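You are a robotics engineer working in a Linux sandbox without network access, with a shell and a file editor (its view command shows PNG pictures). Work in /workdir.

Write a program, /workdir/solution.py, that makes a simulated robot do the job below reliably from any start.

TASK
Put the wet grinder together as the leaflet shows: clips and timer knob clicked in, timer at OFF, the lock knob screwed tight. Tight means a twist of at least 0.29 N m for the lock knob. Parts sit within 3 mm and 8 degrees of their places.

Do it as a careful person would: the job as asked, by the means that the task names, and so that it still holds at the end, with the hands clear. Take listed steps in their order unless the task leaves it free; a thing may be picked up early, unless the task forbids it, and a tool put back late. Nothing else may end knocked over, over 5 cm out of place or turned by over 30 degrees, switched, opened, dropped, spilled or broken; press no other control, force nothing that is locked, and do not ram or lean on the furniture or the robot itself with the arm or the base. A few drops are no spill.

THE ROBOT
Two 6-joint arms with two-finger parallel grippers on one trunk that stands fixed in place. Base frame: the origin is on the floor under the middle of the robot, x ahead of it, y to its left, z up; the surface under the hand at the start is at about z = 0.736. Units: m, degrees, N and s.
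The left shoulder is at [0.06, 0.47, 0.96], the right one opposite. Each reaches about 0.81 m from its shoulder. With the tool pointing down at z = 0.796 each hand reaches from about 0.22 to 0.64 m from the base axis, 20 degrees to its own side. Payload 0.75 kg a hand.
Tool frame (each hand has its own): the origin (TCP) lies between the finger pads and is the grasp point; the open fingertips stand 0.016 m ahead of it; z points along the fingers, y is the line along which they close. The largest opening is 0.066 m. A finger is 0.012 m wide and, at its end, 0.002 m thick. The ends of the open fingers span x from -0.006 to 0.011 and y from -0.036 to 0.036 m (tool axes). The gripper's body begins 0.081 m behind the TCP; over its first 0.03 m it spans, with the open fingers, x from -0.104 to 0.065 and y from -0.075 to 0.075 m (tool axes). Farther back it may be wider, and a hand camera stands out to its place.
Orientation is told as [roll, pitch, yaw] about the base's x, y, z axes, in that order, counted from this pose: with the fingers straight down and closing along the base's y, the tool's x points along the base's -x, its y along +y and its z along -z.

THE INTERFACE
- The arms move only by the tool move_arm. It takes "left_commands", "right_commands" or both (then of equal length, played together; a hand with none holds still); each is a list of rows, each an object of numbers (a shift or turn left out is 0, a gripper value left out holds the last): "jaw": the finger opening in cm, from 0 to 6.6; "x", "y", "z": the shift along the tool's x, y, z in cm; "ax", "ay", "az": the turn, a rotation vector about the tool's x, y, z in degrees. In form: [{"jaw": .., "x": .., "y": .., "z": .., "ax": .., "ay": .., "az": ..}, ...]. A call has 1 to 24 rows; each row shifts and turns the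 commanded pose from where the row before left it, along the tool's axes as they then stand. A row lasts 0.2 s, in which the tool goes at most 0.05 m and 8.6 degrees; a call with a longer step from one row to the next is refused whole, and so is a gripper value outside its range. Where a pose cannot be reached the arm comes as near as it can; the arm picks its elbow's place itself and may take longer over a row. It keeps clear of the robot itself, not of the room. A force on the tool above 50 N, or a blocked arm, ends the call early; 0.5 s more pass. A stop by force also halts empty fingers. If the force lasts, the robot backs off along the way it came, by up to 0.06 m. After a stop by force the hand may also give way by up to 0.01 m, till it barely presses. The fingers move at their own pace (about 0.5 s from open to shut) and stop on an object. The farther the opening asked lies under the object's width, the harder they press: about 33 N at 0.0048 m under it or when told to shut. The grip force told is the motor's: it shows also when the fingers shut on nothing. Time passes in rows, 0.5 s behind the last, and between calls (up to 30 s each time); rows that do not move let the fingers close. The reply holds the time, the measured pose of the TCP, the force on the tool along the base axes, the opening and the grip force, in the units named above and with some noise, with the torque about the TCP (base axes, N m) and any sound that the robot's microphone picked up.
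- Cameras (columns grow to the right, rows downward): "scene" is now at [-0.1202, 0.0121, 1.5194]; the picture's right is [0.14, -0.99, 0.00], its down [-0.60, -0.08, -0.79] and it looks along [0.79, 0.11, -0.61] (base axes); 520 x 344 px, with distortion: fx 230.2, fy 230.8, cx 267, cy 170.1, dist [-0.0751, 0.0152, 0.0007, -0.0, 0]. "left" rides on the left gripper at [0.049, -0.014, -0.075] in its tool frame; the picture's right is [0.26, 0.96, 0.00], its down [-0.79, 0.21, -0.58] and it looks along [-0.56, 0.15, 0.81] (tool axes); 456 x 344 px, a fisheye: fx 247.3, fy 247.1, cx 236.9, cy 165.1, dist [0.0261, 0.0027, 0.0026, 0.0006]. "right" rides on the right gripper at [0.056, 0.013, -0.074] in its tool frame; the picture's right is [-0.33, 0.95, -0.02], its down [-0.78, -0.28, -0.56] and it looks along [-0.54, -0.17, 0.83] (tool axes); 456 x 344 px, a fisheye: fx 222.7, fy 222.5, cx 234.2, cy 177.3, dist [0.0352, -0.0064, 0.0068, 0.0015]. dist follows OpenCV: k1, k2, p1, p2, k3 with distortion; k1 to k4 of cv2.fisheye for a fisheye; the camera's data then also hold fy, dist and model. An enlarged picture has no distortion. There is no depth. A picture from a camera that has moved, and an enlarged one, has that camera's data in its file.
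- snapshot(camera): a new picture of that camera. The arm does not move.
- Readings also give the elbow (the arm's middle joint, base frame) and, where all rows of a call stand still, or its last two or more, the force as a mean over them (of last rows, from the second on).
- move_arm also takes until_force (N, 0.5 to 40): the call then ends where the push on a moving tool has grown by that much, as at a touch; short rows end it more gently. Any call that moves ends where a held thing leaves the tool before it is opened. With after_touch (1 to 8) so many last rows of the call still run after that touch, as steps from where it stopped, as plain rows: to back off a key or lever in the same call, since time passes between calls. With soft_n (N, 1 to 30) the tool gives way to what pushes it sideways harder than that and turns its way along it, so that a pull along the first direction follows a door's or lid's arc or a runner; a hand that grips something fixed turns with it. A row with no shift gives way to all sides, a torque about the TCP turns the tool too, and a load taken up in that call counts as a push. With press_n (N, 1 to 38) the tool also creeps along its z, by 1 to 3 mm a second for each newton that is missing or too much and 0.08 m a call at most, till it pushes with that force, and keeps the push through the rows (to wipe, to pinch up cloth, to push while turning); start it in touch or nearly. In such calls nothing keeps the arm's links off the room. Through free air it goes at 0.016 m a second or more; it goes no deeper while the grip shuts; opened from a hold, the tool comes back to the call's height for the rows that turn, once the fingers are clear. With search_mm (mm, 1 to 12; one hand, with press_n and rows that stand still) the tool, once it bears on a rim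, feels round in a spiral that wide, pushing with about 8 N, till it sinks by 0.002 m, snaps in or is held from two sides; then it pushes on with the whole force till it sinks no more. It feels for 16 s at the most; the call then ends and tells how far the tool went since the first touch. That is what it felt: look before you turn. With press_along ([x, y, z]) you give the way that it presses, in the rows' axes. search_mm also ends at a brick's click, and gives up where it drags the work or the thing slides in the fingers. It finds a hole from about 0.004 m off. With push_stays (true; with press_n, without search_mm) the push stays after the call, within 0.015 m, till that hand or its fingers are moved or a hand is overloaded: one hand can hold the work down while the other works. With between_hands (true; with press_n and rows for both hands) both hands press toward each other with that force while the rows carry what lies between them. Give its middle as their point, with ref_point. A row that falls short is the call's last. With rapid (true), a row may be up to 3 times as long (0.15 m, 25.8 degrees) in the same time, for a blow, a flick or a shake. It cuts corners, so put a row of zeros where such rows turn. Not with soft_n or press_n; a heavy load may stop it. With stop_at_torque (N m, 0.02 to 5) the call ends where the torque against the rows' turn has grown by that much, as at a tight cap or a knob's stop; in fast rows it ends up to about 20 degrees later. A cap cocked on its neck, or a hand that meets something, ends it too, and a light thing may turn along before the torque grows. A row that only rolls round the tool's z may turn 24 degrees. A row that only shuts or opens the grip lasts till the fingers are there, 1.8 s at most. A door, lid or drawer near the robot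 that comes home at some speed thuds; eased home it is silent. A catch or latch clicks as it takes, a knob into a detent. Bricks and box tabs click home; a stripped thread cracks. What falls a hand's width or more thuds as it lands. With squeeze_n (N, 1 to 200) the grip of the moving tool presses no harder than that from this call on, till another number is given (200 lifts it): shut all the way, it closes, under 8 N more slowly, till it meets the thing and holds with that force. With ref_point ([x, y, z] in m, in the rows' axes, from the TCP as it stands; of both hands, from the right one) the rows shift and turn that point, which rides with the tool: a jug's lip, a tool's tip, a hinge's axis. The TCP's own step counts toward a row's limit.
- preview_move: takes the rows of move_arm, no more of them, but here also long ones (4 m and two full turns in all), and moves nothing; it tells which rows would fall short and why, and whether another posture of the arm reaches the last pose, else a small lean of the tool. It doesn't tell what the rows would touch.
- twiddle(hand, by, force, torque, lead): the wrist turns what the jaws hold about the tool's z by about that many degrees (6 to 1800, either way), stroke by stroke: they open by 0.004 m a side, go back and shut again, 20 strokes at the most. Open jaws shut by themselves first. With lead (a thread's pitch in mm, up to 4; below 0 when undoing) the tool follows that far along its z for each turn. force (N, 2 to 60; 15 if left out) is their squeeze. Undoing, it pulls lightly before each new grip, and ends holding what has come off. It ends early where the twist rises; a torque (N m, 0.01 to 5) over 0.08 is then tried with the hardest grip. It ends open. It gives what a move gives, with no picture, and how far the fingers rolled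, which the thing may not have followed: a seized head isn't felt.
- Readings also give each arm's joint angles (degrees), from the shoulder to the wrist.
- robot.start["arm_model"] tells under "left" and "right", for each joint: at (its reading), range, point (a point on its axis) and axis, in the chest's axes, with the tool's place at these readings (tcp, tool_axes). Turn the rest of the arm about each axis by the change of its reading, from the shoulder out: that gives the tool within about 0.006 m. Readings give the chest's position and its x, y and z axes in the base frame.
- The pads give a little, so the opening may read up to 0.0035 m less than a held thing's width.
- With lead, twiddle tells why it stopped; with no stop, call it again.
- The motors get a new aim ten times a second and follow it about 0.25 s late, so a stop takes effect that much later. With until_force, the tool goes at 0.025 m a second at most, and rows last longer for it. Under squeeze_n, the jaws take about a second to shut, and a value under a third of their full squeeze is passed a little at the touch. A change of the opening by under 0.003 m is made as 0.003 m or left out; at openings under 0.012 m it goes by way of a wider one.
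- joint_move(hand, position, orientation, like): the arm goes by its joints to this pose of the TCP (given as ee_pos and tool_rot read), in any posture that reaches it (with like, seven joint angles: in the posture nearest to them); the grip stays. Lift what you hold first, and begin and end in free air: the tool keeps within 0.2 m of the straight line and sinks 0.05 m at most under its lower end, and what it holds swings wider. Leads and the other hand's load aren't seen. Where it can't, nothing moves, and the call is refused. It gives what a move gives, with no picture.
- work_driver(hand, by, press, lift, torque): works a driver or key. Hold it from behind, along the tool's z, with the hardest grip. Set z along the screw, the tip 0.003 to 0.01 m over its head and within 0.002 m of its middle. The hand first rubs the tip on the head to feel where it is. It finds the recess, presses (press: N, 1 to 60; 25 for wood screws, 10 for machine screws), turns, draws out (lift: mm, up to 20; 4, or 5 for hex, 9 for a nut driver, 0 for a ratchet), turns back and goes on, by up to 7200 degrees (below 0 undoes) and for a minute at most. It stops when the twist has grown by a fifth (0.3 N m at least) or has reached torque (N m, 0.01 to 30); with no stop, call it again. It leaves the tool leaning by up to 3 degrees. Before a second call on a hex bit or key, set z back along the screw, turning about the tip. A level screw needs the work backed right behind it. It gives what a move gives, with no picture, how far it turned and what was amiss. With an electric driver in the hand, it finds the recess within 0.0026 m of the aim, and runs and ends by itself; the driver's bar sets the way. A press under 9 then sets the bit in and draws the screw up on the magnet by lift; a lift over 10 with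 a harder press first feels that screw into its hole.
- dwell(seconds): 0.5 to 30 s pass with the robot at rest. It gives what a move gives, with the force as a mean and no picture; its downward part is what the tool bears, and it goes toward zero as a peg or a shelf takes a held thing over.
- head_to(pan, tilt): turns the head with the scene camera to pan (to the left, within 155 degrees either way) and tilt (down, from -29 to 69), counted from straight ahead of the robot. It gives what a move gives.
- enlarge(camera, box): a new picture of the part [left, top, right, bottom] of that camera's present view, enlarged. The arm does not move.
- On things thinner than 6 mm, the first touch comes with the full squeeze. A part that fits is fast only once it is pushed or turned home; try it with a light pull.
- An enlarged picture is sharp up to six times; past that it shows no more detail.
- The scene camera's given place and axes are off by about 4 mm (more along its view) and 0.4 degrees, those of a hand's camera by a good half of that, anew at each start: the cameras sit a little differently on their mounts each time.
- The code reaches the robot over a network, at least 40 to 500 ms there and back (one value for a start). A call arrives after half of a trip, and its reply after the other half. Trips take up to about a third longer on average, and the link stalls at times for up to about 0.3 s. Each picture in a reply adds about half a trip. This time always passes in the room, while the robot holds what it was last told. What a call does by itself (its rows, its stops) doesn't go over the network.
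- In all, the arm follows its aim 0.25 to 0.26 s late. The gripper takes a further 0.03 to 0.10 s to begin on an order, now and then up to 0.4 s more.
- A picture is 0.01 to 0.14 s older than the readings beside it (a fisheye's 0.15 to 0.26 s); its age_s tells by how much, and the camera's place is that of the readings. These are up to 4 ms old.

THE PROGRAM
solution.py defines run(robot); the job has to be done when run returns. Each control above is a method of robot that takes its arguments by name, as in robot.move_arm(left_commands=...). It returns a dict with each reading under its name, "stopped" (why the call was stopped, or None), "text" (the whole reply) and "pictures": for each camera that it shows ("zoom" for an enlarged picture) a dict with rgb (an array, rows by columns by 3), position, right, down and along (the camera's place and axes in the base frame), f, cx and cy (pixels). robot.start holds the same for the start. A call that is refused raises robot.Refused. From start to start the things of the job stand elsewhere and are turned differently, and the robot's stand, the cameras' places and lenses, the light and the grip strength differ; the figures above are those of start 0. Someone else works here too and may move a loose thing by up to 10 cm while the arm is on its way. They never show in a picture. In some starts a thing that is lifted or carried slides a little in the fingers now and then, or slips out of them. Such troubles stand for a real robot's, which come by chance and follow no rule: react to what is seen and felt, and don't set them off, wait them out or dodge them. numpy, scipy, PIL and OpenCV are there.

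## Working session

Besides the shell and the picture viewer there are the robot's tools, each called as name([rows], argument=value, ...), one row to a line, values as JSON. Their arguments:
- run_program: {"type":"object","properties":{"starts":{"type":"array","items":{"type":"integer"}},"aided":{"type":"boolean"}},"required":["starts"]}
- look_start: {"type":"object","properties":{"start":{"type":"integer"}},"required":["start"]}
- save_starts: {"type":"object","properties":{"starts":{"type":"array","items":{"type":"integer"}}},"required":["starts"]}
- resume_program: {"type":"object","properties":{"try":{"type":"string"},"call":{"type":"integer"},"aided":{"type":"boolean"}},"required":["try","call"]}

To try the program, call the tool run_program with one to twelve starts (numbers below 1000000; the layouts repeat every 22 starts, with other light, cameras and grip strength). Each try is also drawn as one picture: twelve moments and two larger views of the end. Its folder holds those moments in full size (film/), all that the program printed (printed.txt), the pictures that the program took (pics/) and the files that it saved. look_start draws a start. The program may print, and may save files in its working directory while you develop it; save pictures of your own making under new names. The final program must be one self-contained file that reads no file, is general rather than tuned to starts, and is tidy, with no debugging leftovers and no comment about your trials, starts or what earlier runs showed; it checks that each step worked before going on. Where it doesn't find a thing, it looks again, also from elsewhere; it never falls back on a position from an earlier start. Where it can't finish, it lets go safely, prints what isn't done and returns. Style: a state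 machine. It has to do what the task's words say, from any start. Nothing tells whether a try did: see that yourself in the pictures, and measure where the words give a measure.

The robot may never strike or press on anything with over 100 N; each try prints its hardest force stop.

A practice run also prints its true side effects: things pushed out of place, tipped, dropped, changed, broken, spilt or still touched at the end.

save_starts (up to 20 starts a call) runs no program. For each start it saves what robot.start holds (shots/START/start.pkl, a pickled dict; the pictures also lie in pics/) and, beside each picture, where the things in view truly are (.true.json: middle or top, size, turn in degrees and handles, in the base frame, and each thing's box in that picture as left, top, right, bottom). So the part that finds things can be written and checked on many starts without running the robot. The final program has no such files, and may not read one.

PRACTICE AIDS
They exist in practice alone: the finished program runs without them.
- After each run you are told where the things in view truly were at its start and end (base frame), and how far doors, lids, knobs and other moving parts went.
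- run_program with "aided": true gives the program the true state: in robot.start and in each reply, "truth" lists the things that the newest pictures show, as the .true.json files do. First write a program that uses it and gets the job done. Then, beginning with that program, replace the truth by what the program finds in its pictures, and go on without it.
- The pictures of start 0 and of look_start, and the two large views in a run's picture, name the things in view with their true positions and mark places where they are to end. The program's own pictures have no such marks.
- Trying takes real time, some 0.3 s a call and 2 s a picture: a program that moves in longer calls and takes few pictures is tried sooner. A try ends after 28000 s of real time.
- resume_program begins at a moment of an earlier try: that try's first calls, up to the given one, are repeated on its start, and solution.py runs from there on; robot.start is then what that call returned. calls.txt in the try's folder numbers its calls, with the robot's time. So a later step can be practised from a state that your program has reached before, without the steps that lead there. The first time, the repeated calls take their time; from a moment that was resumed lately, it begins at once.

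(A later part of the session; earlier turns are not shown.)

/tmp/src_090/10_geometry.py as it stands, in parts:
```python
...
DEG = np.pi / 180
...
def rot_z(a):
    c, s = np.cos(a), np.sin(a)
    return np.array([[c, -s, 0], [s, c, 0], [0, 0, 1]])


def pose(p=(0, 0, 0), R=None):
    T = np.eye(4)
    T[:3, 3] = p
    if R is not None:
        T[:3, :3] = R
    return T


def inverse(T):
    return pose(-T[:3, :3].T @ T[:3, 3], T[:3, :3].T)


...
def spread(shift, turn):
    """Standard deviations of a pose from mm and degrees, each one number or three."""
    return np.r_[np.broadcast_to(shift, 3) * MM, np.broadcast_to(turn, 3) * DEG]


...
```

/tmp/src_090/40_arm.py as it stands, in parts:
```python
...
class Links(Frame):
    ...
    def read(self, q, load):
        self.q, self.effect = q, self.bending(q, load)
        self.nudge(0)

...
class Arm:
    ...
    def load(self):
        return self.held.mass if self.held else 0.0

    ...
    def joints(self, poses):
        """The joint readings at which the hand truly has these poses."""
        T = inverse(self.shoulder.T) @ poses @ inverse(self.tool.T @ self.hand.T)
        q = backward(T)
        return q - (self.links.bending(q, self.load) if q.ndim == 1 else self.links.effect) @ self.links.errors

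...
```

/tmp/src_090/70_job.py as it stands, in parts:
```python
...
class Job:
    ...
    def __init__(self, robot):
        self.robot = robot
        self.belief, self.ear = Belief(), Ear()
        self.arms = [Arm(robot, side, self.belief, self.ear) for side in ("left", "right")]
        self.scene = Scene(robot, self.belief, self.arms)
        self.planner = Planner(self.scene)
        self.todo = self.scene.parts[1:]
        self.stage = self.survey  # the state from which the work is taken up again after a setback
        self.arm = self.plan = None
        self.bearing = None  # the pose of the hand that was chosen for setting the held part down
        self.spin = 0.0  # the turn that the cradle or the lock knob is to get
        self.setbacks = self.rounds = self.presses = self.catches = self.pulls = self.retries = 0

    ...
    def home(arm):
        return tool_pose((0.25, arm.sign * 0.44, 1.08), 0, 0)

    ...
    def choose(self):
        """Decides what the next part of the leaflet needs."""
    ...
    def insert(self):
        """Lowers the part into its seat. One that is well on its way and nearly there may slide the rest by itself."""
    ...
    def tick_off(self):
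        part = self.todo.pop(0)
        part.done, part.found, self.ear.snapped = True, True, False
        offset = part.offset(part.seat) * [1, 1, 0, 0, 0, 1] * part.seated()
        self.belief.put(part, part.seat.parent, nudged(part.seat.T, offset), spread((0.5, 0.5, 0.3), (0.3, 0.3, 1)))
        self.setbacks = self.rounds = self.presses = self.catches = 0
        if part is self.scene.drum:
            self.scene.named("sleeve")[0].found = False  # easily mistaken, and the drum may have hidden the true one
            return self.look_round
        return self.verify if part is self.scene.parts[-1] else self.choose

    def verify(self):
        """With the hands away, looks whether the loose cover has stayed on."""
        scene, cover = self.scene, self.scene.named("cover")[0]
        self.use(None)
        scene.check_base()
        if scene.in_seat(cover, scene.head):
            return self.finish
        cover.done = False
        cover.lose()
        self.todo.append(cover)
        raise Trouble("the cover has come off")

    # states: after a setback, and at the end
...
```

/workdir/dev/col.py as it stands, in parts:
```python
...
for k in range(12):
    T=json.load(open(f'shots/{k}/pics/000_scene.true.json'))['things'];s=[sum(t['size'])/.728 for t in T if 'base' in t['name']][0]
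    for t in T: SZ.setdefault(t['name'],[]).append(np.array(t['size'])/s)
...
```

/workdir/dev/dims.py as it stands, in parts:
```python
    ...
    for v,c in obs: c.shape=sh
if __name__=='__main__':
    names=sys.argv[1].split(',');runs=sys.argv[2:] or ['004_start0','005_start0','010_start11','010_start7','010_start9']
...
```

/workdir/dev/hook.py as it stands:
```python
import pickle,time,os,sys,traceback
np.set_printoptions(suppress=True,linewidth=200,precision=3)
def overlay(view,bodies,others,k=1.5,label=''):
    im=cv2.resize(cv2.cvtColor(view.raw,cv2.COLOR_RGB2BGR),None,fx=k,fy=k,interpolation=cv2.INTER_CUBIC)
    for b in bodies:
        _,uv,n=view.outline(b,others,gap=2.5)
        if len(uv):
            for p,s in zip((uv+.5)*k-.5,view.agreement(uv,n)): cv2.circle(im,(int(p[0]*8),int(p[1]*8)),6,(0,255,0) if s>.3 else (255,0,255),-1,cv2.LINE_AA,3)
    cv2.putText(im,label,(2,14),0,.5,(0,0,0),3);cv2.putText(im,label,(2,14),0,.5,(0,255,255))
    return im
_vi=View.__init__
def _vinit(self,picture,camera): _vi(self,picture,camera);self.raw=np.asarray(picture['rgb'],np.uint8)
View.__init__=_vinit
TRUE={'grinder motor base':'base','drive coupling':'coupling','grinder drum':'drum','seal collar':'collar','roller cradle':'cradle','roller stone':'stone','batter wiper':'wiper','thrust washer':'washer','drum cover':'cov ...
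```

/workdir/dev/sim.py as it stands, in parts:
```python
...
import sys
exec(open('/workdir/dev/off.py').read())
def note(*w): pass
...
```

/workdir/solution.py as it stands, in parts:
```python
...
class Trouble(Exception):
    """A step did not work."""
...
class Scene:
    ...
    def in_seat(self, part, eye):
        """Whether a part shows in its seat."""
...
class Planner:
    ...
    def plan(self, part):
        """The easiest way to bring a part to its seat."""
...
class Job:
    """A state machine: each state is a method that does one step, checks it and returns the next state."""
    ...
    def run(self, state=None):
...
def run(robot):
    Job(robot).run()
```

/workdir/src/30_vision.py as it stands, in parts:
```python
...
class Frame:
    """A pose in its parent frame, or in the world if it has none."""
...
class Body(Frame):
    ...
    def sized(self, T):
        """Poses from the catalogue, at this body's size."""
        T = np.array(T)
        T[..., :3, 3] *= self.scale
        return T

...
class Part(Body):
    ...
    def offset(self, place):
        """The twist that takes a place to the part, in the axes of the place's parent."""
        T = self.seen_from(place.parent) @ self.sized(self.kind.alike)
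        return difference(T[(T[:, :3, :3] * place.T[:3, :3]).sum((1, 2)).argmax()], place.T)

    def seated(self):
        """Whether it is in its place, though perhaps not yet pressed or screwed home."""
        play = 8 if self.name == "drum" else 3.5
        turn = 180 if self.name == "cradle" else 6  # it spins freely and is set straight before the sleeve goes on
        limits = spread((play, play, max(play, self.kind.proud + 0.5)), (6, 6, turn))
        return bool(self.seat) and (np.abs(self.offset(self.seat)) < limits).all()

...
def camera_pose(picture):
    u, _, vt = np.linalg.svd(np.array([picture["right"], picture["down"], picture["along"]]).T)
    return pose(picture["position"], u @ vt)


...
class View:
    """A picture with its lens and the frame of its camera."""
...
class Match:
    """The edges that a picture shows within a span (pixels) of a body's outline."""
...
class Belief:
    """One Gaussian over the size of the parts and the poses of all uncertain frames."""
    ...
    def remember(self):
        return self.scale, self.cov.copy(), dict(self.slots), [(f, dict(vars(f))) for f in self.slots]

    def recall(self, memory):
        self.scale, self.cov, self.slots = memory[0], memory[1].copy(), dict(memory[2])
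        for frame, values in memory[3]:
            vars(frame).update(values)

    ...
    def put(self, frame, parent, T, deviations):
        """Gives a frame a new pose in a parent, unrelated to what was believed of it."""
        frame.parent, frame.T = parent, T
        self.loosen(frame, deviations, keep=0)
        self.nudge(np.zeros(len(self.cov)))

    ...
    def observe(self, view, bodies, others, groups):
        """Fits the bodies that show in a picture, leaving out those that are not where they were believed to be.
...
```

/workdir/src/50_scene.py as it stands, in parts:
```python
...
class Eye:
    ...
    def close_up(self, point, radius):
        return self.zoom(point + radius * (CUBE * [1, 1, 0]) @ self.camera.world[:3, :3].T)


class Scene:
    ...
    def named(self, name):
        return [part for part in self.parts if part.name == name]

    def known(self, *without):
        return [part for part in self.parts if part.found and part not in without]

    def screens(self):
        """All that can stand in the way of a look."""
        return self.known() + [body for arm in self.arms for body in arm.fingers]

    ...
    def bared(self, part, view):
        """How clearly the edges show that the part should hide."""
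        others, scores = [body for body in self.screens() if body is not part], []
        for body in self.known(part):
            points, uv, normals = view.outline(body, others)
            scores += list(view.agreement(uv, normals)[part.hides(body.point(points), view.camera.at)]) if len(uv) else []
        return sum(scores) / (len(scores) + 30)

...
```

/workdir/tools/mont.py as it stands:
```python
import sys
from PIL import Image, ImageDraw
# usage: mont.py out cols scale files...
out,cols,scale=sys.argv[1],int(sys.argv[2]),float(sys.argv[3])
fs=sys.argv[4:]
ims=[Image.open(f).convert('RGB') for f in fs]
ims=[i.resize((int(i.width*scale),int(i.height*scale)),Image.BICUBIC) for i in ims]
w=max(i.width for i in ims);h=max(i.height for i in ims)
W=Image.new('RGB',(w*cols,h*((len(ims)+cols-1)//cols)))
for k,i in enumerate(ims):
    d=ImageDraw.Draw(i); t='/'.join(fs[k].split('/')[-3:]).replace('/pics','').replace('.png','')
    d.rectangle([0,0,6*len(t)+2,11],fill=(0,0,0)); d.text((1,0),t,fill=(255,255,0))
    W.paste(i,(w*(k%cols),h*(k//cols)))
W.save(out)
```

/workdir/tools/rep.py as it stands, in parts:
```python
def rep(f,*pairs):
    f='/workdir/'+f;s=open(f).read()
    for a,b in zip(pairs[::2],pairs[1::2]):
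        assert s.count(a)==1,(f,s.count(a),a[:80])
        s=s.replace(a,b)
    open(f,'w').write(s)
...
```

run_program(starts=[265,266,267,268,269,270])

```text
start 265: the program ran to its end; ended at 1662 s after 732 calls; force stops 4, the hardest at 50 N; side effects: none; picture: runs/092_start265/film.png
truly, at the start (base frame, m): grinder motor base middle [0.552, 0.001, 0.847], turned 101.0 degrees; drive coupling middle [0.389, -0.302, 0.754], turned -85.0 degrees; grinder drum middle [0.405, 0.322, 0.793], turned 167.0 degrees; seal collar middle [0.489, -0.312, 0.753], turned 4.0 degrees; roller cradle middle [0.688, -0.251, 0.78], turned -126.0 degrees; roller stone middle [0.552, -0.254, 0.776], turned -76.0 degrees; batter wiper middle [0.709, -0.368, 0.769], turned 136.0 degrees; roller stone middle [0.573, -0.351, 0.775], turned 104.0 degrees; batter wiper middle [0.587, -0.411, 0.769], turned 87.0 degrees; thrust washer middle [0.439, -0.411, 0.752], turned 4.0 degrees; drum cover middle [0.682, 0.271, 0.761], turned 150.0 degrees; axle clip middle [0.443, -0.353, 0.753], turned -46.0 degrees; axle clip middle [0.545, -0.443, 0.753], turned 51.0 degrees; lock knob middle [0.438, -0.49, 0.762], turned 125.0 degrees; timer knob middle [0.508, -0.374, 0.76], turned 121.0 degrees; parts board middle [0.572, -0.347, 0.745], turned -76.0 degrees
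truly, at the end (base frame, m): grinder motor base middle [0.439, -0.008, 0.847], turned 102.0 degrees; grinder drum middle [0.418, -0.011, 0.877], turned 162.0 degrees; seal collar middle [0.418, -0.011, 0.886], turned 18.0 degrees; roller cradle middle [0.418, -0.012, 0.885], turned -82.0 degrees; roller stone middle [0.411, 0.034, 0.873], turned -81.0 degrees; batter wiper middle [0.356, -0.021, 0.882], turned 98.0 degrees; roller stone middle [0.424, -0.058, 0.874], turned -82.0 degrees; batter wiper middle [0.48, -0.003, 0.882], turned -81.0 degrees; pressure sleeve middle [0.418, -0.012, 0.927], turned 148.0 degrees; thrust washer middle [0.418, -0.012, 0.941], turned 90.0 degrees; drum cover middle [0.418, -0.012, 0.928], turned 118.0 degrees; axle clip middle [0.407, 0.061, 0.892], turned -81.0 degrees; axle clip middle [0.428, -0.085, 0.892], turned 98.0 degrees; lock knob middle [0.418, -0.012, 0.96], turned 51.0 degrees; timer knob middle [0.524, 0.076, 0.835], turned 101.0 degrees
The lock knob is tight, at about 0.70 N m.
The grinder is put together.

start 266: the program ran to its end; ended at 1036 s after 502 calls; force stops 0; side effects: none; picture: runs/092_start266/film.png
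truly, at the start (base frame, m): grinder motor base middle [0.48, 0.014, 0.843], turned -76.0 degrees; drive coupling middle [0.381, -0.2, 0.754], turned 27.0 degrees; grinder drum middle [0.37, 0.306, 0.792], turned -174.0 degrees; seal collar middle [0.484, -0.307, 0.753], turned 82.0 degrees; roller cradle middle [0.668, -0.265, 0.779], turned 63.0 degrees; roller stone middle [0.556, -0.18, 0.775], turned 118.0 degrees; batter wiper middle [0.662, -0.382, 0.768], turned -79.0 degrees; roller stone middle [0.556, -0.313, 0.775], turned -90.0 degrees; batter wiper middle [0.536, -0.388, 0.768], turned 55.0 degrees; pressure sleeve middle [0.497, 0.421, 0.758], turned -69.0 degrees; thrust washer middle [0.409, -0.269, 0.752], turned 30.0 degrees; drum cover middle [0.641, 0.303, 0.761], turned -139.0 degrees; axle clip middle [0.449, -0.212, 0.759], turned 47.0 degrees; axle clip middle [0.505, -0.254, 0.753], turned 51.0 degrees; lock knob middle [0.424, -0.411, 0.761], turned -63.0 degrees; timer knob middle [0.459, -0.361, 0.76], turned 51.0 degrees
truly, at the end (base frame, m): grinder motor base middle [0.404, -0.011, 0.843], turned -79.0 degrees; grinder drum middle [0.424, -0.007, 0.871], turned -158.0 degrees; roller cradle middle [0.424, -0.007, 0.879], turned 101.0 degrees; roller stone middle [0.432, -0.049, 0.868], turned -79.0 degrees; batter wiper middle [0.483, 0.004, 0.876], turned -79.0 degrees; roller stone middle [0.416, 0.035, 0.868], turned -79.0 degrees; batter wiper middle [0.365, -0.019, 0.876], turned 103.0 degrees; pressure sleeve middle [0.424, -0.007, 0.919], turned -69.0 degrees; thrust washer middle [0.424, -0.007, 0.933], turned 87.0 degrees; drum cover middle [0.425, -0.007, 0.92], turned -173.0 degrees; axle clip middle [0.438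, -0.077, 0.886], turned 101.0 degrees; axle clip middle [0.411, 0.062, 0.886], turned -76.0 degrees; lock knob middle [0.424, -0.007, 0.95], turned -84.0 degrees; timer knob middle [0.321, -0.088, 0.831], turned -78.0 degrees
The lock knob is tight, at about 0.58 N m.
The grinder is put together.

start 267: the program ran to its end; ended at 1268 s after 598 calls; force stops 0; side effects: none; picture: runs/092_start267/film.png
truly, at the start (base frame, m): grinder motor base middle [0.494, 0.064, 0.842], turned -95.0 degrees; drive coupling middle [0.353, -0.15, 0.751], turned -120.0 degrees; grinder drum middle [0.415, 0.338, 0.788], turned 175.0 degrees; seal collar middle [0.431, -0.219, 0.75], turned 115.0 degrees; roller cradle middle [0.615, -0.176, 0.777], turned -112.0 degrees; roller stone middle [0.502, -0.141, 0.773], turned 90.0 degrees; batter wiper middle [0.636, -0.309, 0.766], turned -58.0 degrees; roller stone middle [0.506, -0.248, 0.773], turned 94.0 degrees; batter wiper middle [0.533, -0.322, 0.766], turned 124.0 degrees; pressure sleeve middle [0.606, 0.347, 0.754], turned -131.0 degrees; thrust washer middle [0.348, -0.293, 0.75], turned -64.0 degrees; drum cover middle [0.731, 0.309, 0.757], turned -74.0 degrees; axle clip middle [0.415, -0.151, 0.757], turned 103.0 degrees; axle clip middle [0.354, -0.235, 0.75], turned -158.0 degrees; lock knob middle [0.371, -0.386, 0.759], turned 3.0 degrees; timer knob middle [0.415, -0.281, 0.757], turned -51.0 degrees
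truly, at the end (base frame, m): grinder motor base middle [0.409, 0.045, 0.842], turned -98.0 degrees; grinder drum middle [0.429, 0.042, 0.871], turned 154.0 degrees; roller cradle middle [0.429, 0.042, 0.879], turned -100.0 degrees; roller stone middle [0.421, -0.003, 0.867], turned -101.0 degrees; batter wiper middle [0.489, 0.032, 0.876], turned -100.0 degrees; roller stone middle [0.437, 0.086, 0.867], turned 81.0 degrees; batter wiper middle [0.369, 0.053, 0.876], turned 80.0 degrees; pressure sleeve middle [0.429, 0.042, 0.919], turned -179.0 degrees; thrust washer middle [0.429, 0.042, 0.933], turned -120.0 degrees; drum cover middle [0.429, 0.042, 0.92], turned -103.0 degrees; axle clip middle [0.442, 0.113, 0.885], turned -101.0 degrees; axle clip middle [0.416, -0.029, 0.885], turned 79.0 degrees; lock knob middle [0.429, 0.042, 0.951], turned 141.0 degrees; timer knob middle [0.303, -0.003, 0.83], turned -98.0 degrees
the right arm was stopped: stopped in row 4 (right hand): the held thing left the tool; the commanded pose is now the measured one
the washer has slipped out of the fingers
The lock knob is tight, at about 0.45 N m.
The grinder is put together.

start 268: the program ran to its end; ended at 1181 s after 598 calls; force stops 0; side effects: none; picture: runs/092_start268/film.png
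truly, at the start (base frame, m): grinder motor base middle [0.493, 0.037, 0.844], turned -83.0 degrees; drive coupling middle [0.333, -0.192, 0.75], turned 93.0 degrees; grinder drum middle [0.396, 0.334, 0.788], turned 142.0 degrees; seal collar middle [0.449, -0.215, 0.75], turned 175.0 degrees; roller cradle middle [0.636, -0.195, 0.777], turned -54.0 degrees; roller stone middle [0.51, -0.176, 0.773], turned -80.0 degrees; batter wiper middle [0.627, -0.323, 0.766], turned 101.0 degrees; roller stone middle [0.525, -0.279, 0.772], turned 100.0 degrees; batter wiper middle [0.544, -0.372, 0.766], turned 122.0 degrees; thrust washer middle [0.378, -0.326, 0.749], turned -137.0 degrees; drum cover middle [0.696, 0.332, 0.756], turned 132.0 degrees; axle clip middle [0.425, -0.17, 0.756], turned -25.0 degrees; axle clip middle [0.356, -0.256, 0.75], turned -77.0 degrees; lock knob middle [0.405, -0.382, 0.759], turned -122.0 degrees; timer knob middle [0.442, -0.337, 0.757], turned 168.0 degrees; parts board middle [0.512, 0.323, 0.739], turned -89.0 degrees
truly, at the end (base frame, m): grinder motor base middle [0.403, 0.01, 0.844], turned -86.0 degrees; grinder drum middle [0.425, 0.012, 0.874], turned 136.0 degrees; roller cradle middle [0.425, 0.012, 0.882], turned 96.0 degrees; roller stone middle [0.429, -0.033, 0.87], turned 95.0 degrees; batter wiper middle [0.487, 0.018, 0.879], turned -85.0 degrees; roller stone middle [0.42, 0.057, 0.87], turned -84.0 degrees; batter wiper middle [0.362, 0.006, 0.879], turned 96.0 degrees; pressure sleeve middle [0.425, 0.012, 0.924], turned 157.0 degrees; thrust washer middle [0.424, 0.011, 0.938], turned -53.0 degrees; drum cover middle [0.426, 0.012, 0.924], turned 86.0 degrees; axle clip middle [0.432, -0.062, 0.889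], turned 95.0 degrees; axle clip middle [0.418, 0.086, 0.889], turned -81.0 degrees; lock knob middle [0.425, 0.011, 0.957], turned 18.0 degrees; timer knob middle [0.308, -0.062, 0.831], turned -86.0 degrees; parts board middle [0.512, 0.323, 0.739], turned -89.0 degrees
The lock knob is tight, at about 0.48 N m.
The grinder is put together.

start 269: the program ran to its end; ended at 1246 s after 570 calls; force stops 0; side effects: none; picture: runs/092_start269/film.png
truly, at the start (base frame, m): grinder motor base middle [0.476, 0.06, 0.849], turned -82.0 degrees; drive coupling middle [0.325, -0.155, 0.761], turned 99.0 degrees; grinder drum middle [0.364, 0.288, 0.797], turned 142.0 degrees; seal collar middle [0.383, -0.224, 0.76], turned 6.0 degrees; roller cradle middle [0.589, -0.176, 0.786], turned 85.0 degrees; roller stone middle [0.485, -0.153, 0.782], turned 97.0 degrees; batter wiper middle [0.631, -0.323, 0.776], turned -105.0 degrees; roller stone middle [0.501, -0.276, 0.782], turned 109.0 degrees; batter wiper middle [0.477, -0.361, 0.776], turned 105.0 degrees; thrust washer middle [0.352, -0.321, 0.759], turned 130.0 degrees; drum cover middle [0.645, 0.331, 0.767], turned 97.0 degrees; axle clip middle [0.419, -0.195, 0.76], turned 138.0 degrees; axle clip middle [0.383, -0.145, 0.76], turned 11.0 degrees; lock knob middle [0.375, -0.377, 0.769], turned -115.0 degrees; timer knob middle [0.407, -0.316, 0.767], turned 57.0 degrees; parts board middle [0.497, -0.252, 0.752], turned -83.0 degrees
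truly, at the end (base frame, m): grinder motor base middle [0.369, 0.019, 0.849], turned -85.0 degrees; grinder drum middle [0.389, 0.02, 0.877], turned 118.0 degrees; roller cradle middle [0.389, 0.021, 0.885], turned 93.0 degrees; roller stone middle [0.387, 0.062, 0.874], turned 93.0 degrees; batter wiper middle [0.449, 0.023, 0.882], turned -87.0 degrees; roller stone middle [0.391, -0.023, 0.874], turned 93.0 degrees; batter wiper middle [0.329, 0.017, 0.882], turned 92.0 degrees; pressure sleeve middle [0.389, 0.021, 0.925], turned 18.0 degrees; thrust washer middle [0.389, 0.021, 0.939], turned -148.0 degrees; drum cover middle [0.389, 0.02, 0.926], turned 63.0 degrees; axle clip middle [0.393, -0.05, 0.892], turned 91.0 degrees; axle clip middle [0.386, 0.091, 0.892], turned -91.0 degrees; lock knob middle [0.389, 0.021, 0.956], turned -20.0 degrees; timer knob middle [0.278, -0.049, 0.837], turned -85.0 degrees; parts board middle [0.457, 0.318, 0.749], turned -83.0 degrees; parts board middle [0.497, -0.252, 0.752], turned -83.0 degrees
The lock knob is tight, at about 0.55 N m.
The grinder is put together.

start 270: the program ran to its end; ended at 1215 s after 529 calls; force stops 0; side effects: none; picture: runs/092_start270/film.png
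truly, at the start (base frame, m): grinder motor base middle [0.469, 0.034, 0.851], turned -97.0 degrees; drive coupling middle [0.359, -0.156, 0.76], turned -79.0 degrees; grinder drum middle [0.37, 0.333, 0.797], turned -3.0 degrees; seal collar middle [0.354, -0.204, 0.759], turned -84.0 degrees; roller cradle middle [0.626, -0.222, 0.786], turned 87.0 degrees; roller stone middle [0.517, -0.18, 0.781], turned 85.0 degrees; batter wiper middle [0.591, -0.354, 0.775], turned -31.0 degrees; roller stone middle [0.512, -0.263, 0.782], turned 73.0 degrees; batter wiper middle [0.514, -0.352, 0.775], turned -151.0 degrees; pressure sleeve middle [0.52, 0.407, 0.763], turned -145.0 degrees; thrust washer middle [0.353, -0.278, 0.759], turned -29.0 degrees; drum cover middle [0.617, 0.299, 0.765], turned 138.0 degrees; axle clip middle [0.437, -0.161, 0.759], turned -45.0 degrees; axle clip middle [0.442, -0.289, 0.759], turned -41.0 degrees; lock knob middle [0.344, -0.393, 0.768], turned -172.0 degrees; timer knob middle [0.414, -0.326, 0.766], turned -5.0 degrees
truly, at the end (base frame, m): grinder motor base middle [0.39, 0.021, 0.851], turned -99.0 degrees; grinder drum middle [0.411, 0.017, 0.879], turned -30.0 degrees; seal collar middle [0.411, 0.018, 0.888], turned -69.0 degrees; roller cradle middle [0.411, 0.018, 0.888], turned 80.0 degrees; roller stone middle [0.418, 0.061, 0.877], turned 80.0 degrees; batter wiper middle [0.35, 0.029, 0.885], turned 80.0 degrees; roller stone middle [0.403, -0.025, 0.876], turned 80.0 degrees; batter wiper middle [0.471, 0.007, 0.885], turned -100.0 degrees; pressure sleeve middle [0.41, 0.018, 0.928], turned 175.0 degrees; thrust washer middle [0.41, 0.018, 0.942], turned 41.0 degrees; drum cover middle [0.407, 0.019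, 0.934], turned 114.0 degrees; axle clip middle [0.423, 0.089, 0.894], turned -101.0 degrees; axle clip middle [0.398, -0.053, 0.894], turned 82.0 degrees; lock knob middle [0.411, 0.018, 0.96], turned -62.0 degrees; timer knob middle [0.283, -0.025, 0.838], turned -99.0 degrees; parts board middle [0.51, 0.322, 0.748], turned -90.0 degrees
The lock knob is tight, at about 0.60 N m.
The grinder is put together.
```

```bash
cd /workdir/runs/092_start270/pics && F=$(ls | grep png | sort -n | tail -12) && echo $F && python ../../../tools/mont.py /tmp/m.png 4 0.8 $F
```

```text
526_left.png 532_left.png 538_left.png 542_left.png 549_zoom.png 550_left.png 557_left.png 561_right.png 568_right.png 580_right.png 583_zoom.png 584_zoom.png
```

View /tmp/m.png

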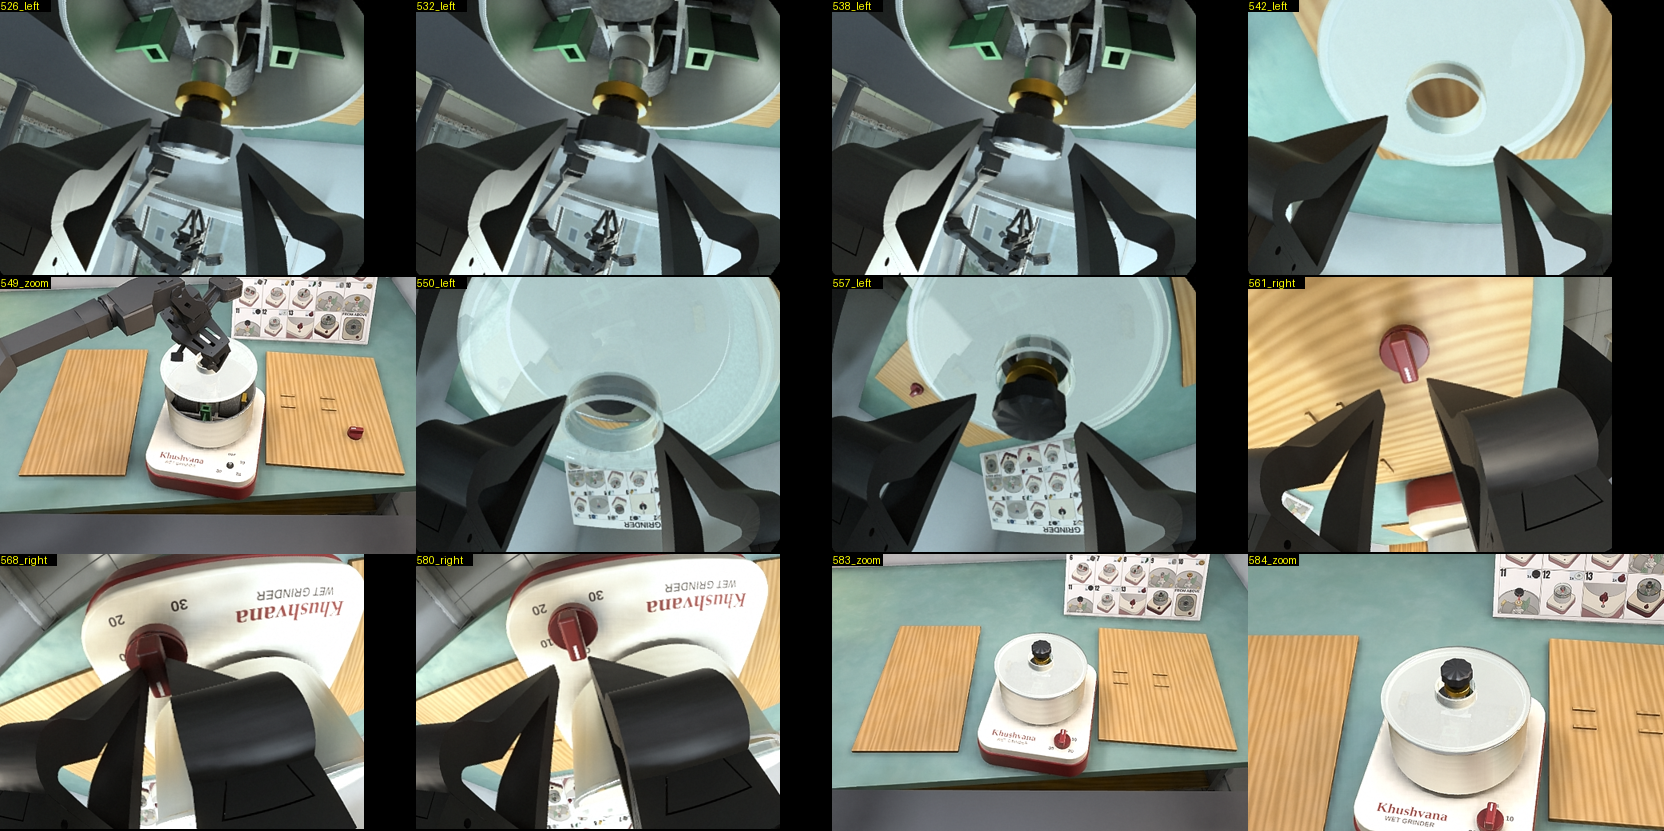

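```bash
cd /workdir && cat > /tmp/tcov.py <<'E'
exec(open('/workdir/dev/off.py').read());Belief.observe=_ob
import types
def note(*w): pass
RUNS={'092_start270':(.411,.017,.851,-99),'092_start269':(.389,.020,.849,-85),'092_start268':(.425,.012,.844,-86),'092_start267':(.429,.042,.842,-98),
'092_start266':(.424,-.007,.843,-79),'092_start265':(.418,-.011,.847,102),'091_start264':(.435,0,.845,-93),'091_start262':(.456,-.003,.843,-73),
'091_start261':(.378,-.085,.853,-89),'091_start260':(.446,-.033,.86,-107),'091_start259':(.422,.017,.846,-83),'090_start258':(.45,.016,.849,-88),
'090_start256':(.431,.001,.849,101),'090_start255':(.389,-.027,.857,89),'090_start254':(.437,-.006,.855,-86),'090_start253':(.462,-.012,.853,-82),
'088_start246':(.427,.007,.844,-86),'088_start245':(.418,.031,.842,-97),'088_start244':(.43,.003,.843,-77),'088_start243':(.43,-.009,.847,100),'088_start240':(.465,0,.843,-75)}
start=pickle.load(open('/workdir/runs/089_start250/start.pkl','rb'))
def setup(run):
    d='/workdir/runs/%s/pics/'%run;x,y,z,yaw=RUNS[run]
    def pic(n):
        p=json.load(open(d+n+'.json'));p['rgb']=np.array(Image.open(d+n+'.png').convert('RGB'));return p
    Z=sorted((os.path.basename(f)[:-4] for f in glob.glob(d+'*_zoom.png')),key=lambda n:int(n.split('_')[0]))
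    start['pictures']['scene']=pic('000_scene')
    J=Job(types.SimpleNamespace(start=start));S,B=J.scene,J.belief
    for a in J.arms: a.links.read(a.joints(J.home(a)),0)
    B.put(S.head.camera,None,camera_pose(pic(Z[-1])),spread(5,.4))
    B.put(S.base,S.table,inverse(S.table.T)@pose((x,y,z-.108),rot_z((yaw+90)*DEG)),spread(3,(.3,.3,1)));S.base.found=True
    for p in S.parts[1:]:
        if p.kind.on=='base' and p.name!='cradle':
            p.seat=Frame(p.sized(p.kind.seats)[0],S.base);B.put(p,S.base,p.seat.T,spread(.5,.3));p.found=p.done=True
    B.observe(View(pic(Z[-2]),S.head.camera),S.known(),S.screens(),[])
    for p in S.known(S.base):
        p.seat=Frame(p.sized(p.kind.seats)[0],S.base);B.put(p,S.base,p.seat.T,spread((.5,.5,.3),(.3,.3,1)))
    B.observe(View(pic(Z[-2]),S.head.camera),S.known(),S.screens(),[])
    S.head.close_up=lambda *a:View(pic(Z[-1]),S.head.camera)
    return J,S,B,S.named('cover')[0]
def one(run):
    J,S,B,c=setup(run);v=S.head.close_up()
    B.put(c,S.base,c.seat.T,spread((2,2,3),3));m=B.observe(v,[c],S.screens(),[])[c]
    return '%s base %.2f cover %.2f %s tilt %.1f %s'%(run,Match(v,S.base,S.screens(),2).score,m.score,(c.offset(c.seat)/spread(1,1)).round(1)[:5],np.linalg.norm(c.offset(c.seat)[3:5])/DEG,c.seated())
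if __name__=='__main__':
    import multiprocessing as mp
    with mp.Pool(4) as P: print('\n'.join(P.map(one,RUNS)))
E
timeout 170 python /tmp/tcov.py
```

```text
092_start270 base 0.95 cover 0.77 [-1.7  1.7  1.6  1.4  3. ] tilt 3.3 True
092_start269 base 0.97 cover 0.79 [ 0.4 -0.4 -0.3  0.1 -0.5] tilt 0.6 True
092_start268 base 0.98 cover 0.76 [ 0.8  0.2  0.   0.3 -0.2] tilt 0.4 True
092_start267 base 0.97 cover 0.73 [ 0.8 -0.1 -0.5  0.1 -0.3] tilt 0.3 True
092_start266 base 0.97 cover 0.73 [ 0.7 -0.5  1.1  0.2  0.3] tilt 0.4 True
092_start265 base 0.97 cover 0.78 [-0.8  0.1 -0.  -0.3  0.3] tilt 0.4 True
091_start264 base 0.97 cover 0.71 [ 0.2  0.   0.2  0.4 -0.1] tilt 0.4 True
091_start262 base 0.95 cover 0.74 [ 0.7 -0.9  1.   0.4  0.1] tilt 0.4 True
091_start261 base 0.98 cover 0.75 [ 1.  -0.2 -0.6 -0.1 -0.2] tilt 0.2 True
091_start260 base 0.95 cover 0.73 [ 0.7 -0.1 -0.1  0.  -0.4] tilt 0.4 True
091_start259 base 0.96 cover 0.71 [ 0.9 -0.2 -0.2  0.2 -0.3] tilt 0.4 True
090_start258 base 0.97 cover 0.75 [ 0.9 -0.5 -0.1 -0.2 -0.2] tilt 0.3 True
090_start256 base 0.96 cover 0.76 [-1.4  0.3 -0.3  0.1  0.6] tilt 0.6 True
090_start255 base 0.97 cover 0.77 [-1.   0.4 -1.  -0.1  0.5] tilt 0.5 True
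090_start254 base 0.97 cover 0.78 [-0.1 -0.3 -0.3  0.1 -0.7] tilt 0.7 True
090_start253 base 0.97 cover 0.75 [ 0.5  0.5 -0.5  0.1 -1. ] tilt 1.0 True
088_start246 base 0.97 cover 0.73 [ 0.8 -0.5 -0.1  0.2 -0.1] tilt 0.2 True
088_start245 base 0.97 cover 0.77 [ 0.8  0.1  0.1  0.4 -0.2] tilt 0.5 True
088_start244 base 0.98 cover 0.76 [ 0.7  0.  -0.2  0.   0. ] tilt 0.0 True
088_start243 base 0.97 cover 0.78 [-1.3 -0.3 -0.6 -0.2  0.4] tilt 0.4 True
088_start240 base 0.95 cover 0.67 [ 0.2 -0.1  0.2  0.1 -0.4] tilt 0.4 True
```

```bash
cd /workdir && cp -r src /tmp/src_091 && python - <<'E'
import sys;sys.path.insert(0,'tools')
from rep import rep
rep('src/30_vision.py',
'''        limits = spread((play, play, max(play, self.kind.proud + 0.5)), (6, 6, turn))
''','''        tilt = 1.7 if self.name == "cover" else 6  # it leans only a little when its lip rides on the drum's rim
        limits = spread((play, play, max(play, self.kind.proud + 0.5)), (tilt, tilt, turn))
''')
rep('src/70_job.py',
'self.catches = self.pulls = self.retries = 0','self.catches = self.pulls = self.retries = self.refits = 0',
'return self.verify if part is self.scene.parts[-1] else self.choose','return self.choose if self.todo else self.verify',
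'looks whether the loose cover has stayed on.','looks whether the loose cover lies flat on the drum; if not, it is put on anew.',
'if scene.in_seat(cover, scene.head):','if scene.in_seat(cover, scene.head) and cover.seated():',
'''        raise Trouble("the cover has come off")
''','''        self.refits += 1
        print("the cover does not lie flat on the drum")
        return self.choose if self.refits < 4 else self.finish
''')
import glob,re,numpy as np
T=[np.abs(eval(m.group(1))[3:5]).max() for f in glob.glob('runs/0[6-9]*/log.txt') for m in re.finditer(r'seated cover True (\[.*\])',open(f).read())]
print('hand-camera tilts',len(T),np.sort(T)[-6:])
E
cat > /tmp/tcov2.py <<'E'
s=open('/tmp/tcov.py').read();exec(s[:s.index('def one')])
def one(run):
    J,S,B,c=setup(run);S.check_base=lambda:None;J.todo=[];S.tinted=lambda *a:1.0
    out=[run,J.verify().__name__]
    if J.todo:
        out.append(J.choose().__name__);c.found=bool(c.lost_at_seat and S.in_seat(c,S.head));out+=[c.found,J.choose().__name__,J.plan.arm.side,round(J.plan.cost,2)]
    return str(out)
import multiprocessing as mp
with mp.Pool(4) as P: print(' '.join(P.map(one,RUNS)))
E
timeout 100 python /tmp/tcov2.py; python tools/build.py && cp solution.py /tmp/tidy_093.py && diff /tmp/tidy_091.py solution.py; md5sum solution.py
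```

```text
hand-camera tilts 84 [ 0.6    0.6    0.721  0.8    0.8   11.4  ]
the cover does not lie flat on the drum
the cover does not lie flat on the drum
the cover does not lie flat on the drum
the cover does not lie flat on the drum
the cover does not lie flat on the drum
the cover does not lie flat on the drum
the cover does not lie flat on the drum
the cover does not lie flat on the drum
2806 lines, longest 135
580c580,581
<         limits = spread((play, play, max(play, self.kind.proud + 0.5)), (6, 6, turn))
---
>         tilt = 1.7 if self.name == "cover" else 6  # it leans only a little when its lip rides on the drum's rim
>         limits = spread((play, play, max(play, self.kind.proud + 0.5)), (tilt, tilt, turn))
2139c2140
<         self.setbacks = self.rounds = self.presses = self.catches = self.pulls = self.retries = 0
---
>         self.setbacks = self.rounds = self.presses = self.catches = self.pulls = self.retries = self.refits = 0
2738c2739
<         return self.verify if part is self.scene.parts[-1] else self.choose
---
>         return self.choose if self.todo else self.verify
2741c2742
<         """With the hands away, looks whether the loose cover has stayed on."""
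---
>         """With the hands away, looks whether the loose cover lies flat on the drum; if not, it is put on anew."""
2745c2746
<         if scene.in_seat(cover, scene.head):
---
>         if scene.in_seat(cover, scene.head) and cover.seated():
2750c2751,2753
<         raise Trouble("the cover has come off")
---
>         self.refits += 1
>         print("the cover does not lie flat on the drum")
>         return self.choose if self.refits < 4 else self.finish
9e2944b6282193d56503efa5b261ec71  solution.py
multiprocessing.pool.RemoteTraceback: 
"""
Traceback (most recent call last):
  File "/tmp/tcov2.py", line 6, in one
    out.append(J.choose().__name__);c.found=bool(c.lost_at_seat and S.in_seat(c,S.head));out+=[c.found,J.choose().__name__,J.plan.arm.side,round(J.plan.cost,2)]
                                                                                                                           ^^^^^^^^^^
AttributeError: 'NoneType' object has no attribute 'arm'
"""

The above exception was the direct cause of the following exception:

Traceback (most recent call last):
  File "/tmp/tcov2.py", line 9, in <module>
    with mp.Pool(4) as P: print(' '.join(P.map(one,RUNS)))
                                         ~~~~~^^^^^^^^^^
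AttributeError: 'NoneType' object has no attribute 'arm'
```

```bash
cd /workdir && cat > /tmp/tcov2.py <<'E'
s=open('/tmp/tcov.py').read();exec(s[:s.index('def one')])
def one(run):
    J,S,B,c=setup(run);S.check_base=lambda:None;J.todo=[];S.tinted=lambda *a:1.0
    v=S.head.close_up();m=B.remember();B.put(c,S.base,c.seat.T,spread((2,2,3),3));B.observe(v,[c],S.screens(),[]);empty=S.bared(c,v);B.recall(m)
    for name in('cradle','stone','clip','wiper'):
        for k,p in enumerate(S.named(name)):
            on=S.named(p.kind.on)[0];p.seat=Frame(p.sized(p.kind.seats)[k],on);B.put(p,on,p.seat.T,spread(.5,.3));p.found=p.done=True
    out=[run[-3:],J.verify().__name__,'bared %.2f->%.2f'%(empty,S.bared(c,v))]
    if J.todo:
        out.append(J.choose().__name__);c.found=bool(c.lost_at_seat and S.in_seat(c,S.head));out+=[c.found,J.choose().__name__,J.plan and (J.plan.arm.side,round(J.plan.cost,2))]
    return str(out)
import multiprocessing as mp
with mp.Pool(4) as P: print('\n'.join(P.map(one,RUNS)))
E
timeout 100 python /tmp/tcov2.py
```

```text
the cover does not lie flat on the drum
['270', 'choose', 'bared 0.20->0.10', 'find', True, 'pick', ('left', np.float64(0.25))]
['269', 'finish', 'bared 0.57->0.29']
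['268', 'finish', 'bared 0.45->0.21']
['267', 'finish', 'bared 0.40->0.20']
['266', 'finish', 'bared 0.34->0.17']
['265', 'finish', 'bared 0.45->0.22']
['264', 'finish', 'bared 0.43->0.20']
['262', 'finish', 'bared 0.31->0.17']
['261', 'finish', 'bared 0.28->0.16']
['260', 'finish', 'bared 0.37->0.19']
['259', 'finish', 'bared 0.32->0.18']
['258', 'finish', 'bared 0.29->0.15']
['256', 'finish', 'bared 0.46->0.25']
['255', 'finish', 'bared 0.51->0.23']
['254', 'finish', 'bared 0.49->0.27']
['253', 'finish', 'bared 0.47->0.26']
['246', 'finish', 'bared 0.36->0.17']
['245', 'finish', 'bared 0.43->0.21']
['244', 'finish', 'bared 0.31->0.18']
['243', 'finish', 'bared 0.37->0.17']
['240', 'finish', 'bared 0.34->0.20']
```

run_program(starts=[271,272])

```text
start 271: the program ran to its end; ended at 980 s after 735 calls; force stops 3, the hardest at 50 N; side effects: none; picture: runs/093_start271/film.png
truly, at the start (base frame, m): grinder motor base middle [0.574, 0.039, 0.842], turned 86.0 degrees; drive coupling middle [0.418, -0.191, 0.752], turned 61.0 degrees; grinder drum middle [0.397, 0.275, 0.79], turned 10.0 degrees; seal collar middle [0.416, -0.269, 0.751], turned 128.0 degrees; roller cradle middle [0.681, -0.268, 0.777], turned -81.0 degrees; roller stone middle [0.569, -0.224, 0.774], turned 89.0 degrees; batter wiper middle [0.676, -0.412, 0.767], turned 173.0 degrees; roller stone middle [0.555, -0.31, 0.773], turned 82.0 degrees; batter wiper middle [0.481, -0.332, 0.767], turned 49.0 degrees; pressure sleeve middle [0.529, 0.416, 0.756], turned -174.0 degrees; thrust washer middle [0.389, -0.3, 0.751], turned -71.0 degrees; drum cover middle [0.629, 0.339, 0.759], turned -143.0 degrees; axle clip middle [0.485, -0.211, 0.758], turned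 34.0 degrees; axle clip middle [0.454, -0.224, 0.751], turned 52.0 degrees; lock knob middle [0.401, -0.381, 0.76], turned 76.0 degrees; timer knob middle [0.447, -0.352, 0.758], turned -13.0 degrees
truly, at the end (base frame, m): grinder motor base middle [0.428, -0.006, 0.842], turned 97.0 degrees; grinder drum middle [0.408, -0.009, 0.906], turned 26.0 degrees; seal collar middle [0.416, -0.269, 0.751], turned 128.0 degrees; roller cradle middle [0.681, -0.268, 0.777], turned -81.0 degrees; roller stone middle [0.569, -0.224, 0.774], turned 89.0 degrees; batter wiper middle [0.676, -0.412, 0.767], turned 173.0 degrees; roller stone middle [0.555, -0.31, 0.773], turned 82.0 degrees; batter wiper middle [0.481, -0.332, 0.767], turned 49.0 degrees; pressure sleeve middle [0.529, 0.416, 0.756], turned -174.0 degrees; thrust washer middle [0.389, -0.3, 0.751], turned -71.0 degrees; drum cover middle [0.629, 0.339, 0.759], turned -143.0 degrees; axle clip middle [0.485, -0.211, 0.758], turned 34.0 degrees; axle clip middle [0.454, -0.224, 0.751], turned 55.0 degrees; lock knob middle [0.401, -0.381, 0.76], turned 76.0 degrees; timer knob middle [0.447, -0.352, 0.758], turned -13.0 degrees; parts board middle [0.522, 0.323, 0.742], turned -76.0 degrees
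the coupling is not where it was
the drum is not to be seen
the drum is not to be seen
the left arm was stopped: stopped in row 13 (left hand): the force on the tool passed its limit at 50 N (the readings are from after the stop); the commanded pose is now the measured one
the drum is not to be seen
the drum is not to be seen
the left arm was stopped: stopped in row 13 (left hand): the force on the tool passed its limit at 50 N (the readings are from after the stop); the commanded pose is now the measured one
the drum is not to be seen
the drum is not to be seen
the left arm was stopped: stopped in row 13 (left hand): the force on the tool passed its limit at 50 N (the readings are from after the stop); the commanded pose is now the measured one
the drum is not to be seen
the drum is not where it was
Not put on: drum, collar, cradle, stone, stone, clip, clip, wiper, wiper, sleeve, washer, lock knob, cover, timer knob

start 272: the program ran to its end; ended at 1064 s after 530 calls; force stops 0; side effects: none; picture: runs/093_start272/film.png
truly, at the start (base frame, m): grinder motor base middle [0.497, 0.112, 0.855], turned -98.0 degrees; drive coupling middle [0.358, -0.126, 0.761], turned 24.0 degrees; grinder drum middle [0.321, 0.399, 0.8], turned -99.0 degrees; seal collar middle [0.336, -0.192, 0.76], turned -81.0 degrees; roller cradle middle [0.645, -0.142, 0.788], turned -169.0 degrees; roller stone middle [0.515, -0.098, 0.783], turned 95.0 degrees; batter wiper middle [0.595, -0.259, 0.777], turned -146.0 degrees; roller stone middle [0.526, -0.195, 0.783], turned -85.0 degrees; batter wiper middle [0.518, -0.266, 0.777], turned -89.0 degrees; pressure sleeve middle [0.507, 0.493, 0.765], turned 1.0 degrees; thrust washer middle [0.346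, -0.24, 0.76], turned 54.0 degrees; drum cover middle [0.624, 0.417, 0.768], turned 46.0 degrees; axle clip middle [0.441, -0.11, 0.767], turned 23.0 degrees; axle clip middle [0.435, -0.148, 0.76], turned 124.0 degrees; lock knob middle [0.372, -0.323, 0.77], turned -164.0 degrees; timer knob middle [0.42, -0.249, 0.768], turned 15.0 degrees
truly, at the end (base frame, m): grinder motor base middle [0.383, 0.099, 0.855], turned -100.0 degrees; grinder drum middle [0.404, 0.095, 0.884], turned -132.0 degrees; roller cradle middle [0.404, 0.095, 0.893], turned -101.0 degrees; roller stone middle [0.395, 0.05, 0.881], turned 79.0 degrees; batter wiper middle [0.465, 0.083, 0.89], turned -101.0 degrees; roller stone middle [0.412, 0.14, 0.881], turned 79.0 degrees; batter wiper middle [0.342, 0.107, 0.89], turned 79.0 degrees; pressure sleeve middle [0.404, 0.096, 0.934], turned -39.0 degrees; thrust washer middle [0.404, 0.095, 0.948], turned -15.0 degrees; drum cover middle [0.404, 0.095, 0.935], turned 3.0 degrees; axle clip middle [0.39, 0.023, 0.899], turned -101.0 degrees; axle clip middle [0.418, 0.167, 0.899], turned -101.0 degrees; lock knob middle [0.404, 0.095, 0.967], turned 144.0 degrees; timer knob middle [0.273, 0.054, 0.842], turned -101.0 degrees; parts board middle [0.493, 0.403, 0.751], turned -85.0 degrees
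The lock knob is tight, at about 0.41 N m.
The grinder is put together.
```

```bash
cd /workdir/runs/093_start271/pics && ls | grep png | sort -n | sed 's/.png//' | sed -n 20,75p | tr '\n' ' '; echo; awk '$1>75 && $1<150' ../calls.txt | awk '{printf "%s:%d:%s ", $1,$2,substr($4,1,1)} END{print ""}' | fold -w 220
```

```text
035_right 038_right 044_left 046_left 054_left 058_left 062_left 067_left 071_left 074_left 079_right 091_right 117_right 122_left 127_zoom 128_zoom 129_zoom 130_zoom 132_left 134_left 148_zoom 149_left 150_zoom 163_left 165_left 168_zoom 169_zoom 170_zoom 171_zoom 172_zoom 174_zoom 175_zoom 176_zoom 178_right 179_zoom 180_zoom 185_left 186_zoom 187_zoom 188_zoom 189_zoom 190_zoom 192_left 193_zoom 194_zoom 196_left 197_zoom 198_zoom 199_zoom 202_left 203_zoom 204_zoom 205_zoom 209_right 210_zoom 211_zoom 
76:142:m 77:144:m 78:147:m 79:148:m 80:150:m 81:151:m 82:153:m 83:154:m 84:156:m 85:157:m 86:159:m 87:160:m 88:162:m 89:163:m 90:165:m 91:166:m 92:167:m 93:169:m 94:169:s 95:175:m 96:176:j 97:181:m 98:181:s 99:183:m 100:
188:m 101:189:j 102:189:e 103:190:e 104:190:e 105:190:e 106:194:m 107:194:s 108:196:m 109:196:s 110:198:m 111:199:m 112:201:m 113:203:m 114:209:m 115:215:m 116:220:m 117:226:m 118:231:m 119:235:m 120:235:e 121:235:s 122:
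236:e 123:239:m 124:242:m 125:244:m 126:247:m 127:250:m 128:252:m 129:254:m 130:257:m 131:258:m 132:260:m 133:260:s 134:263:m 135:263:s 136:268:m 137:269:j 138:269:e 139:270:e 140:271:e 141:271:e 142:272:e 143:272:e 144:
273:e 145:273:e 146:277:m 147:278:s 148:278:e 149:279:e 
```

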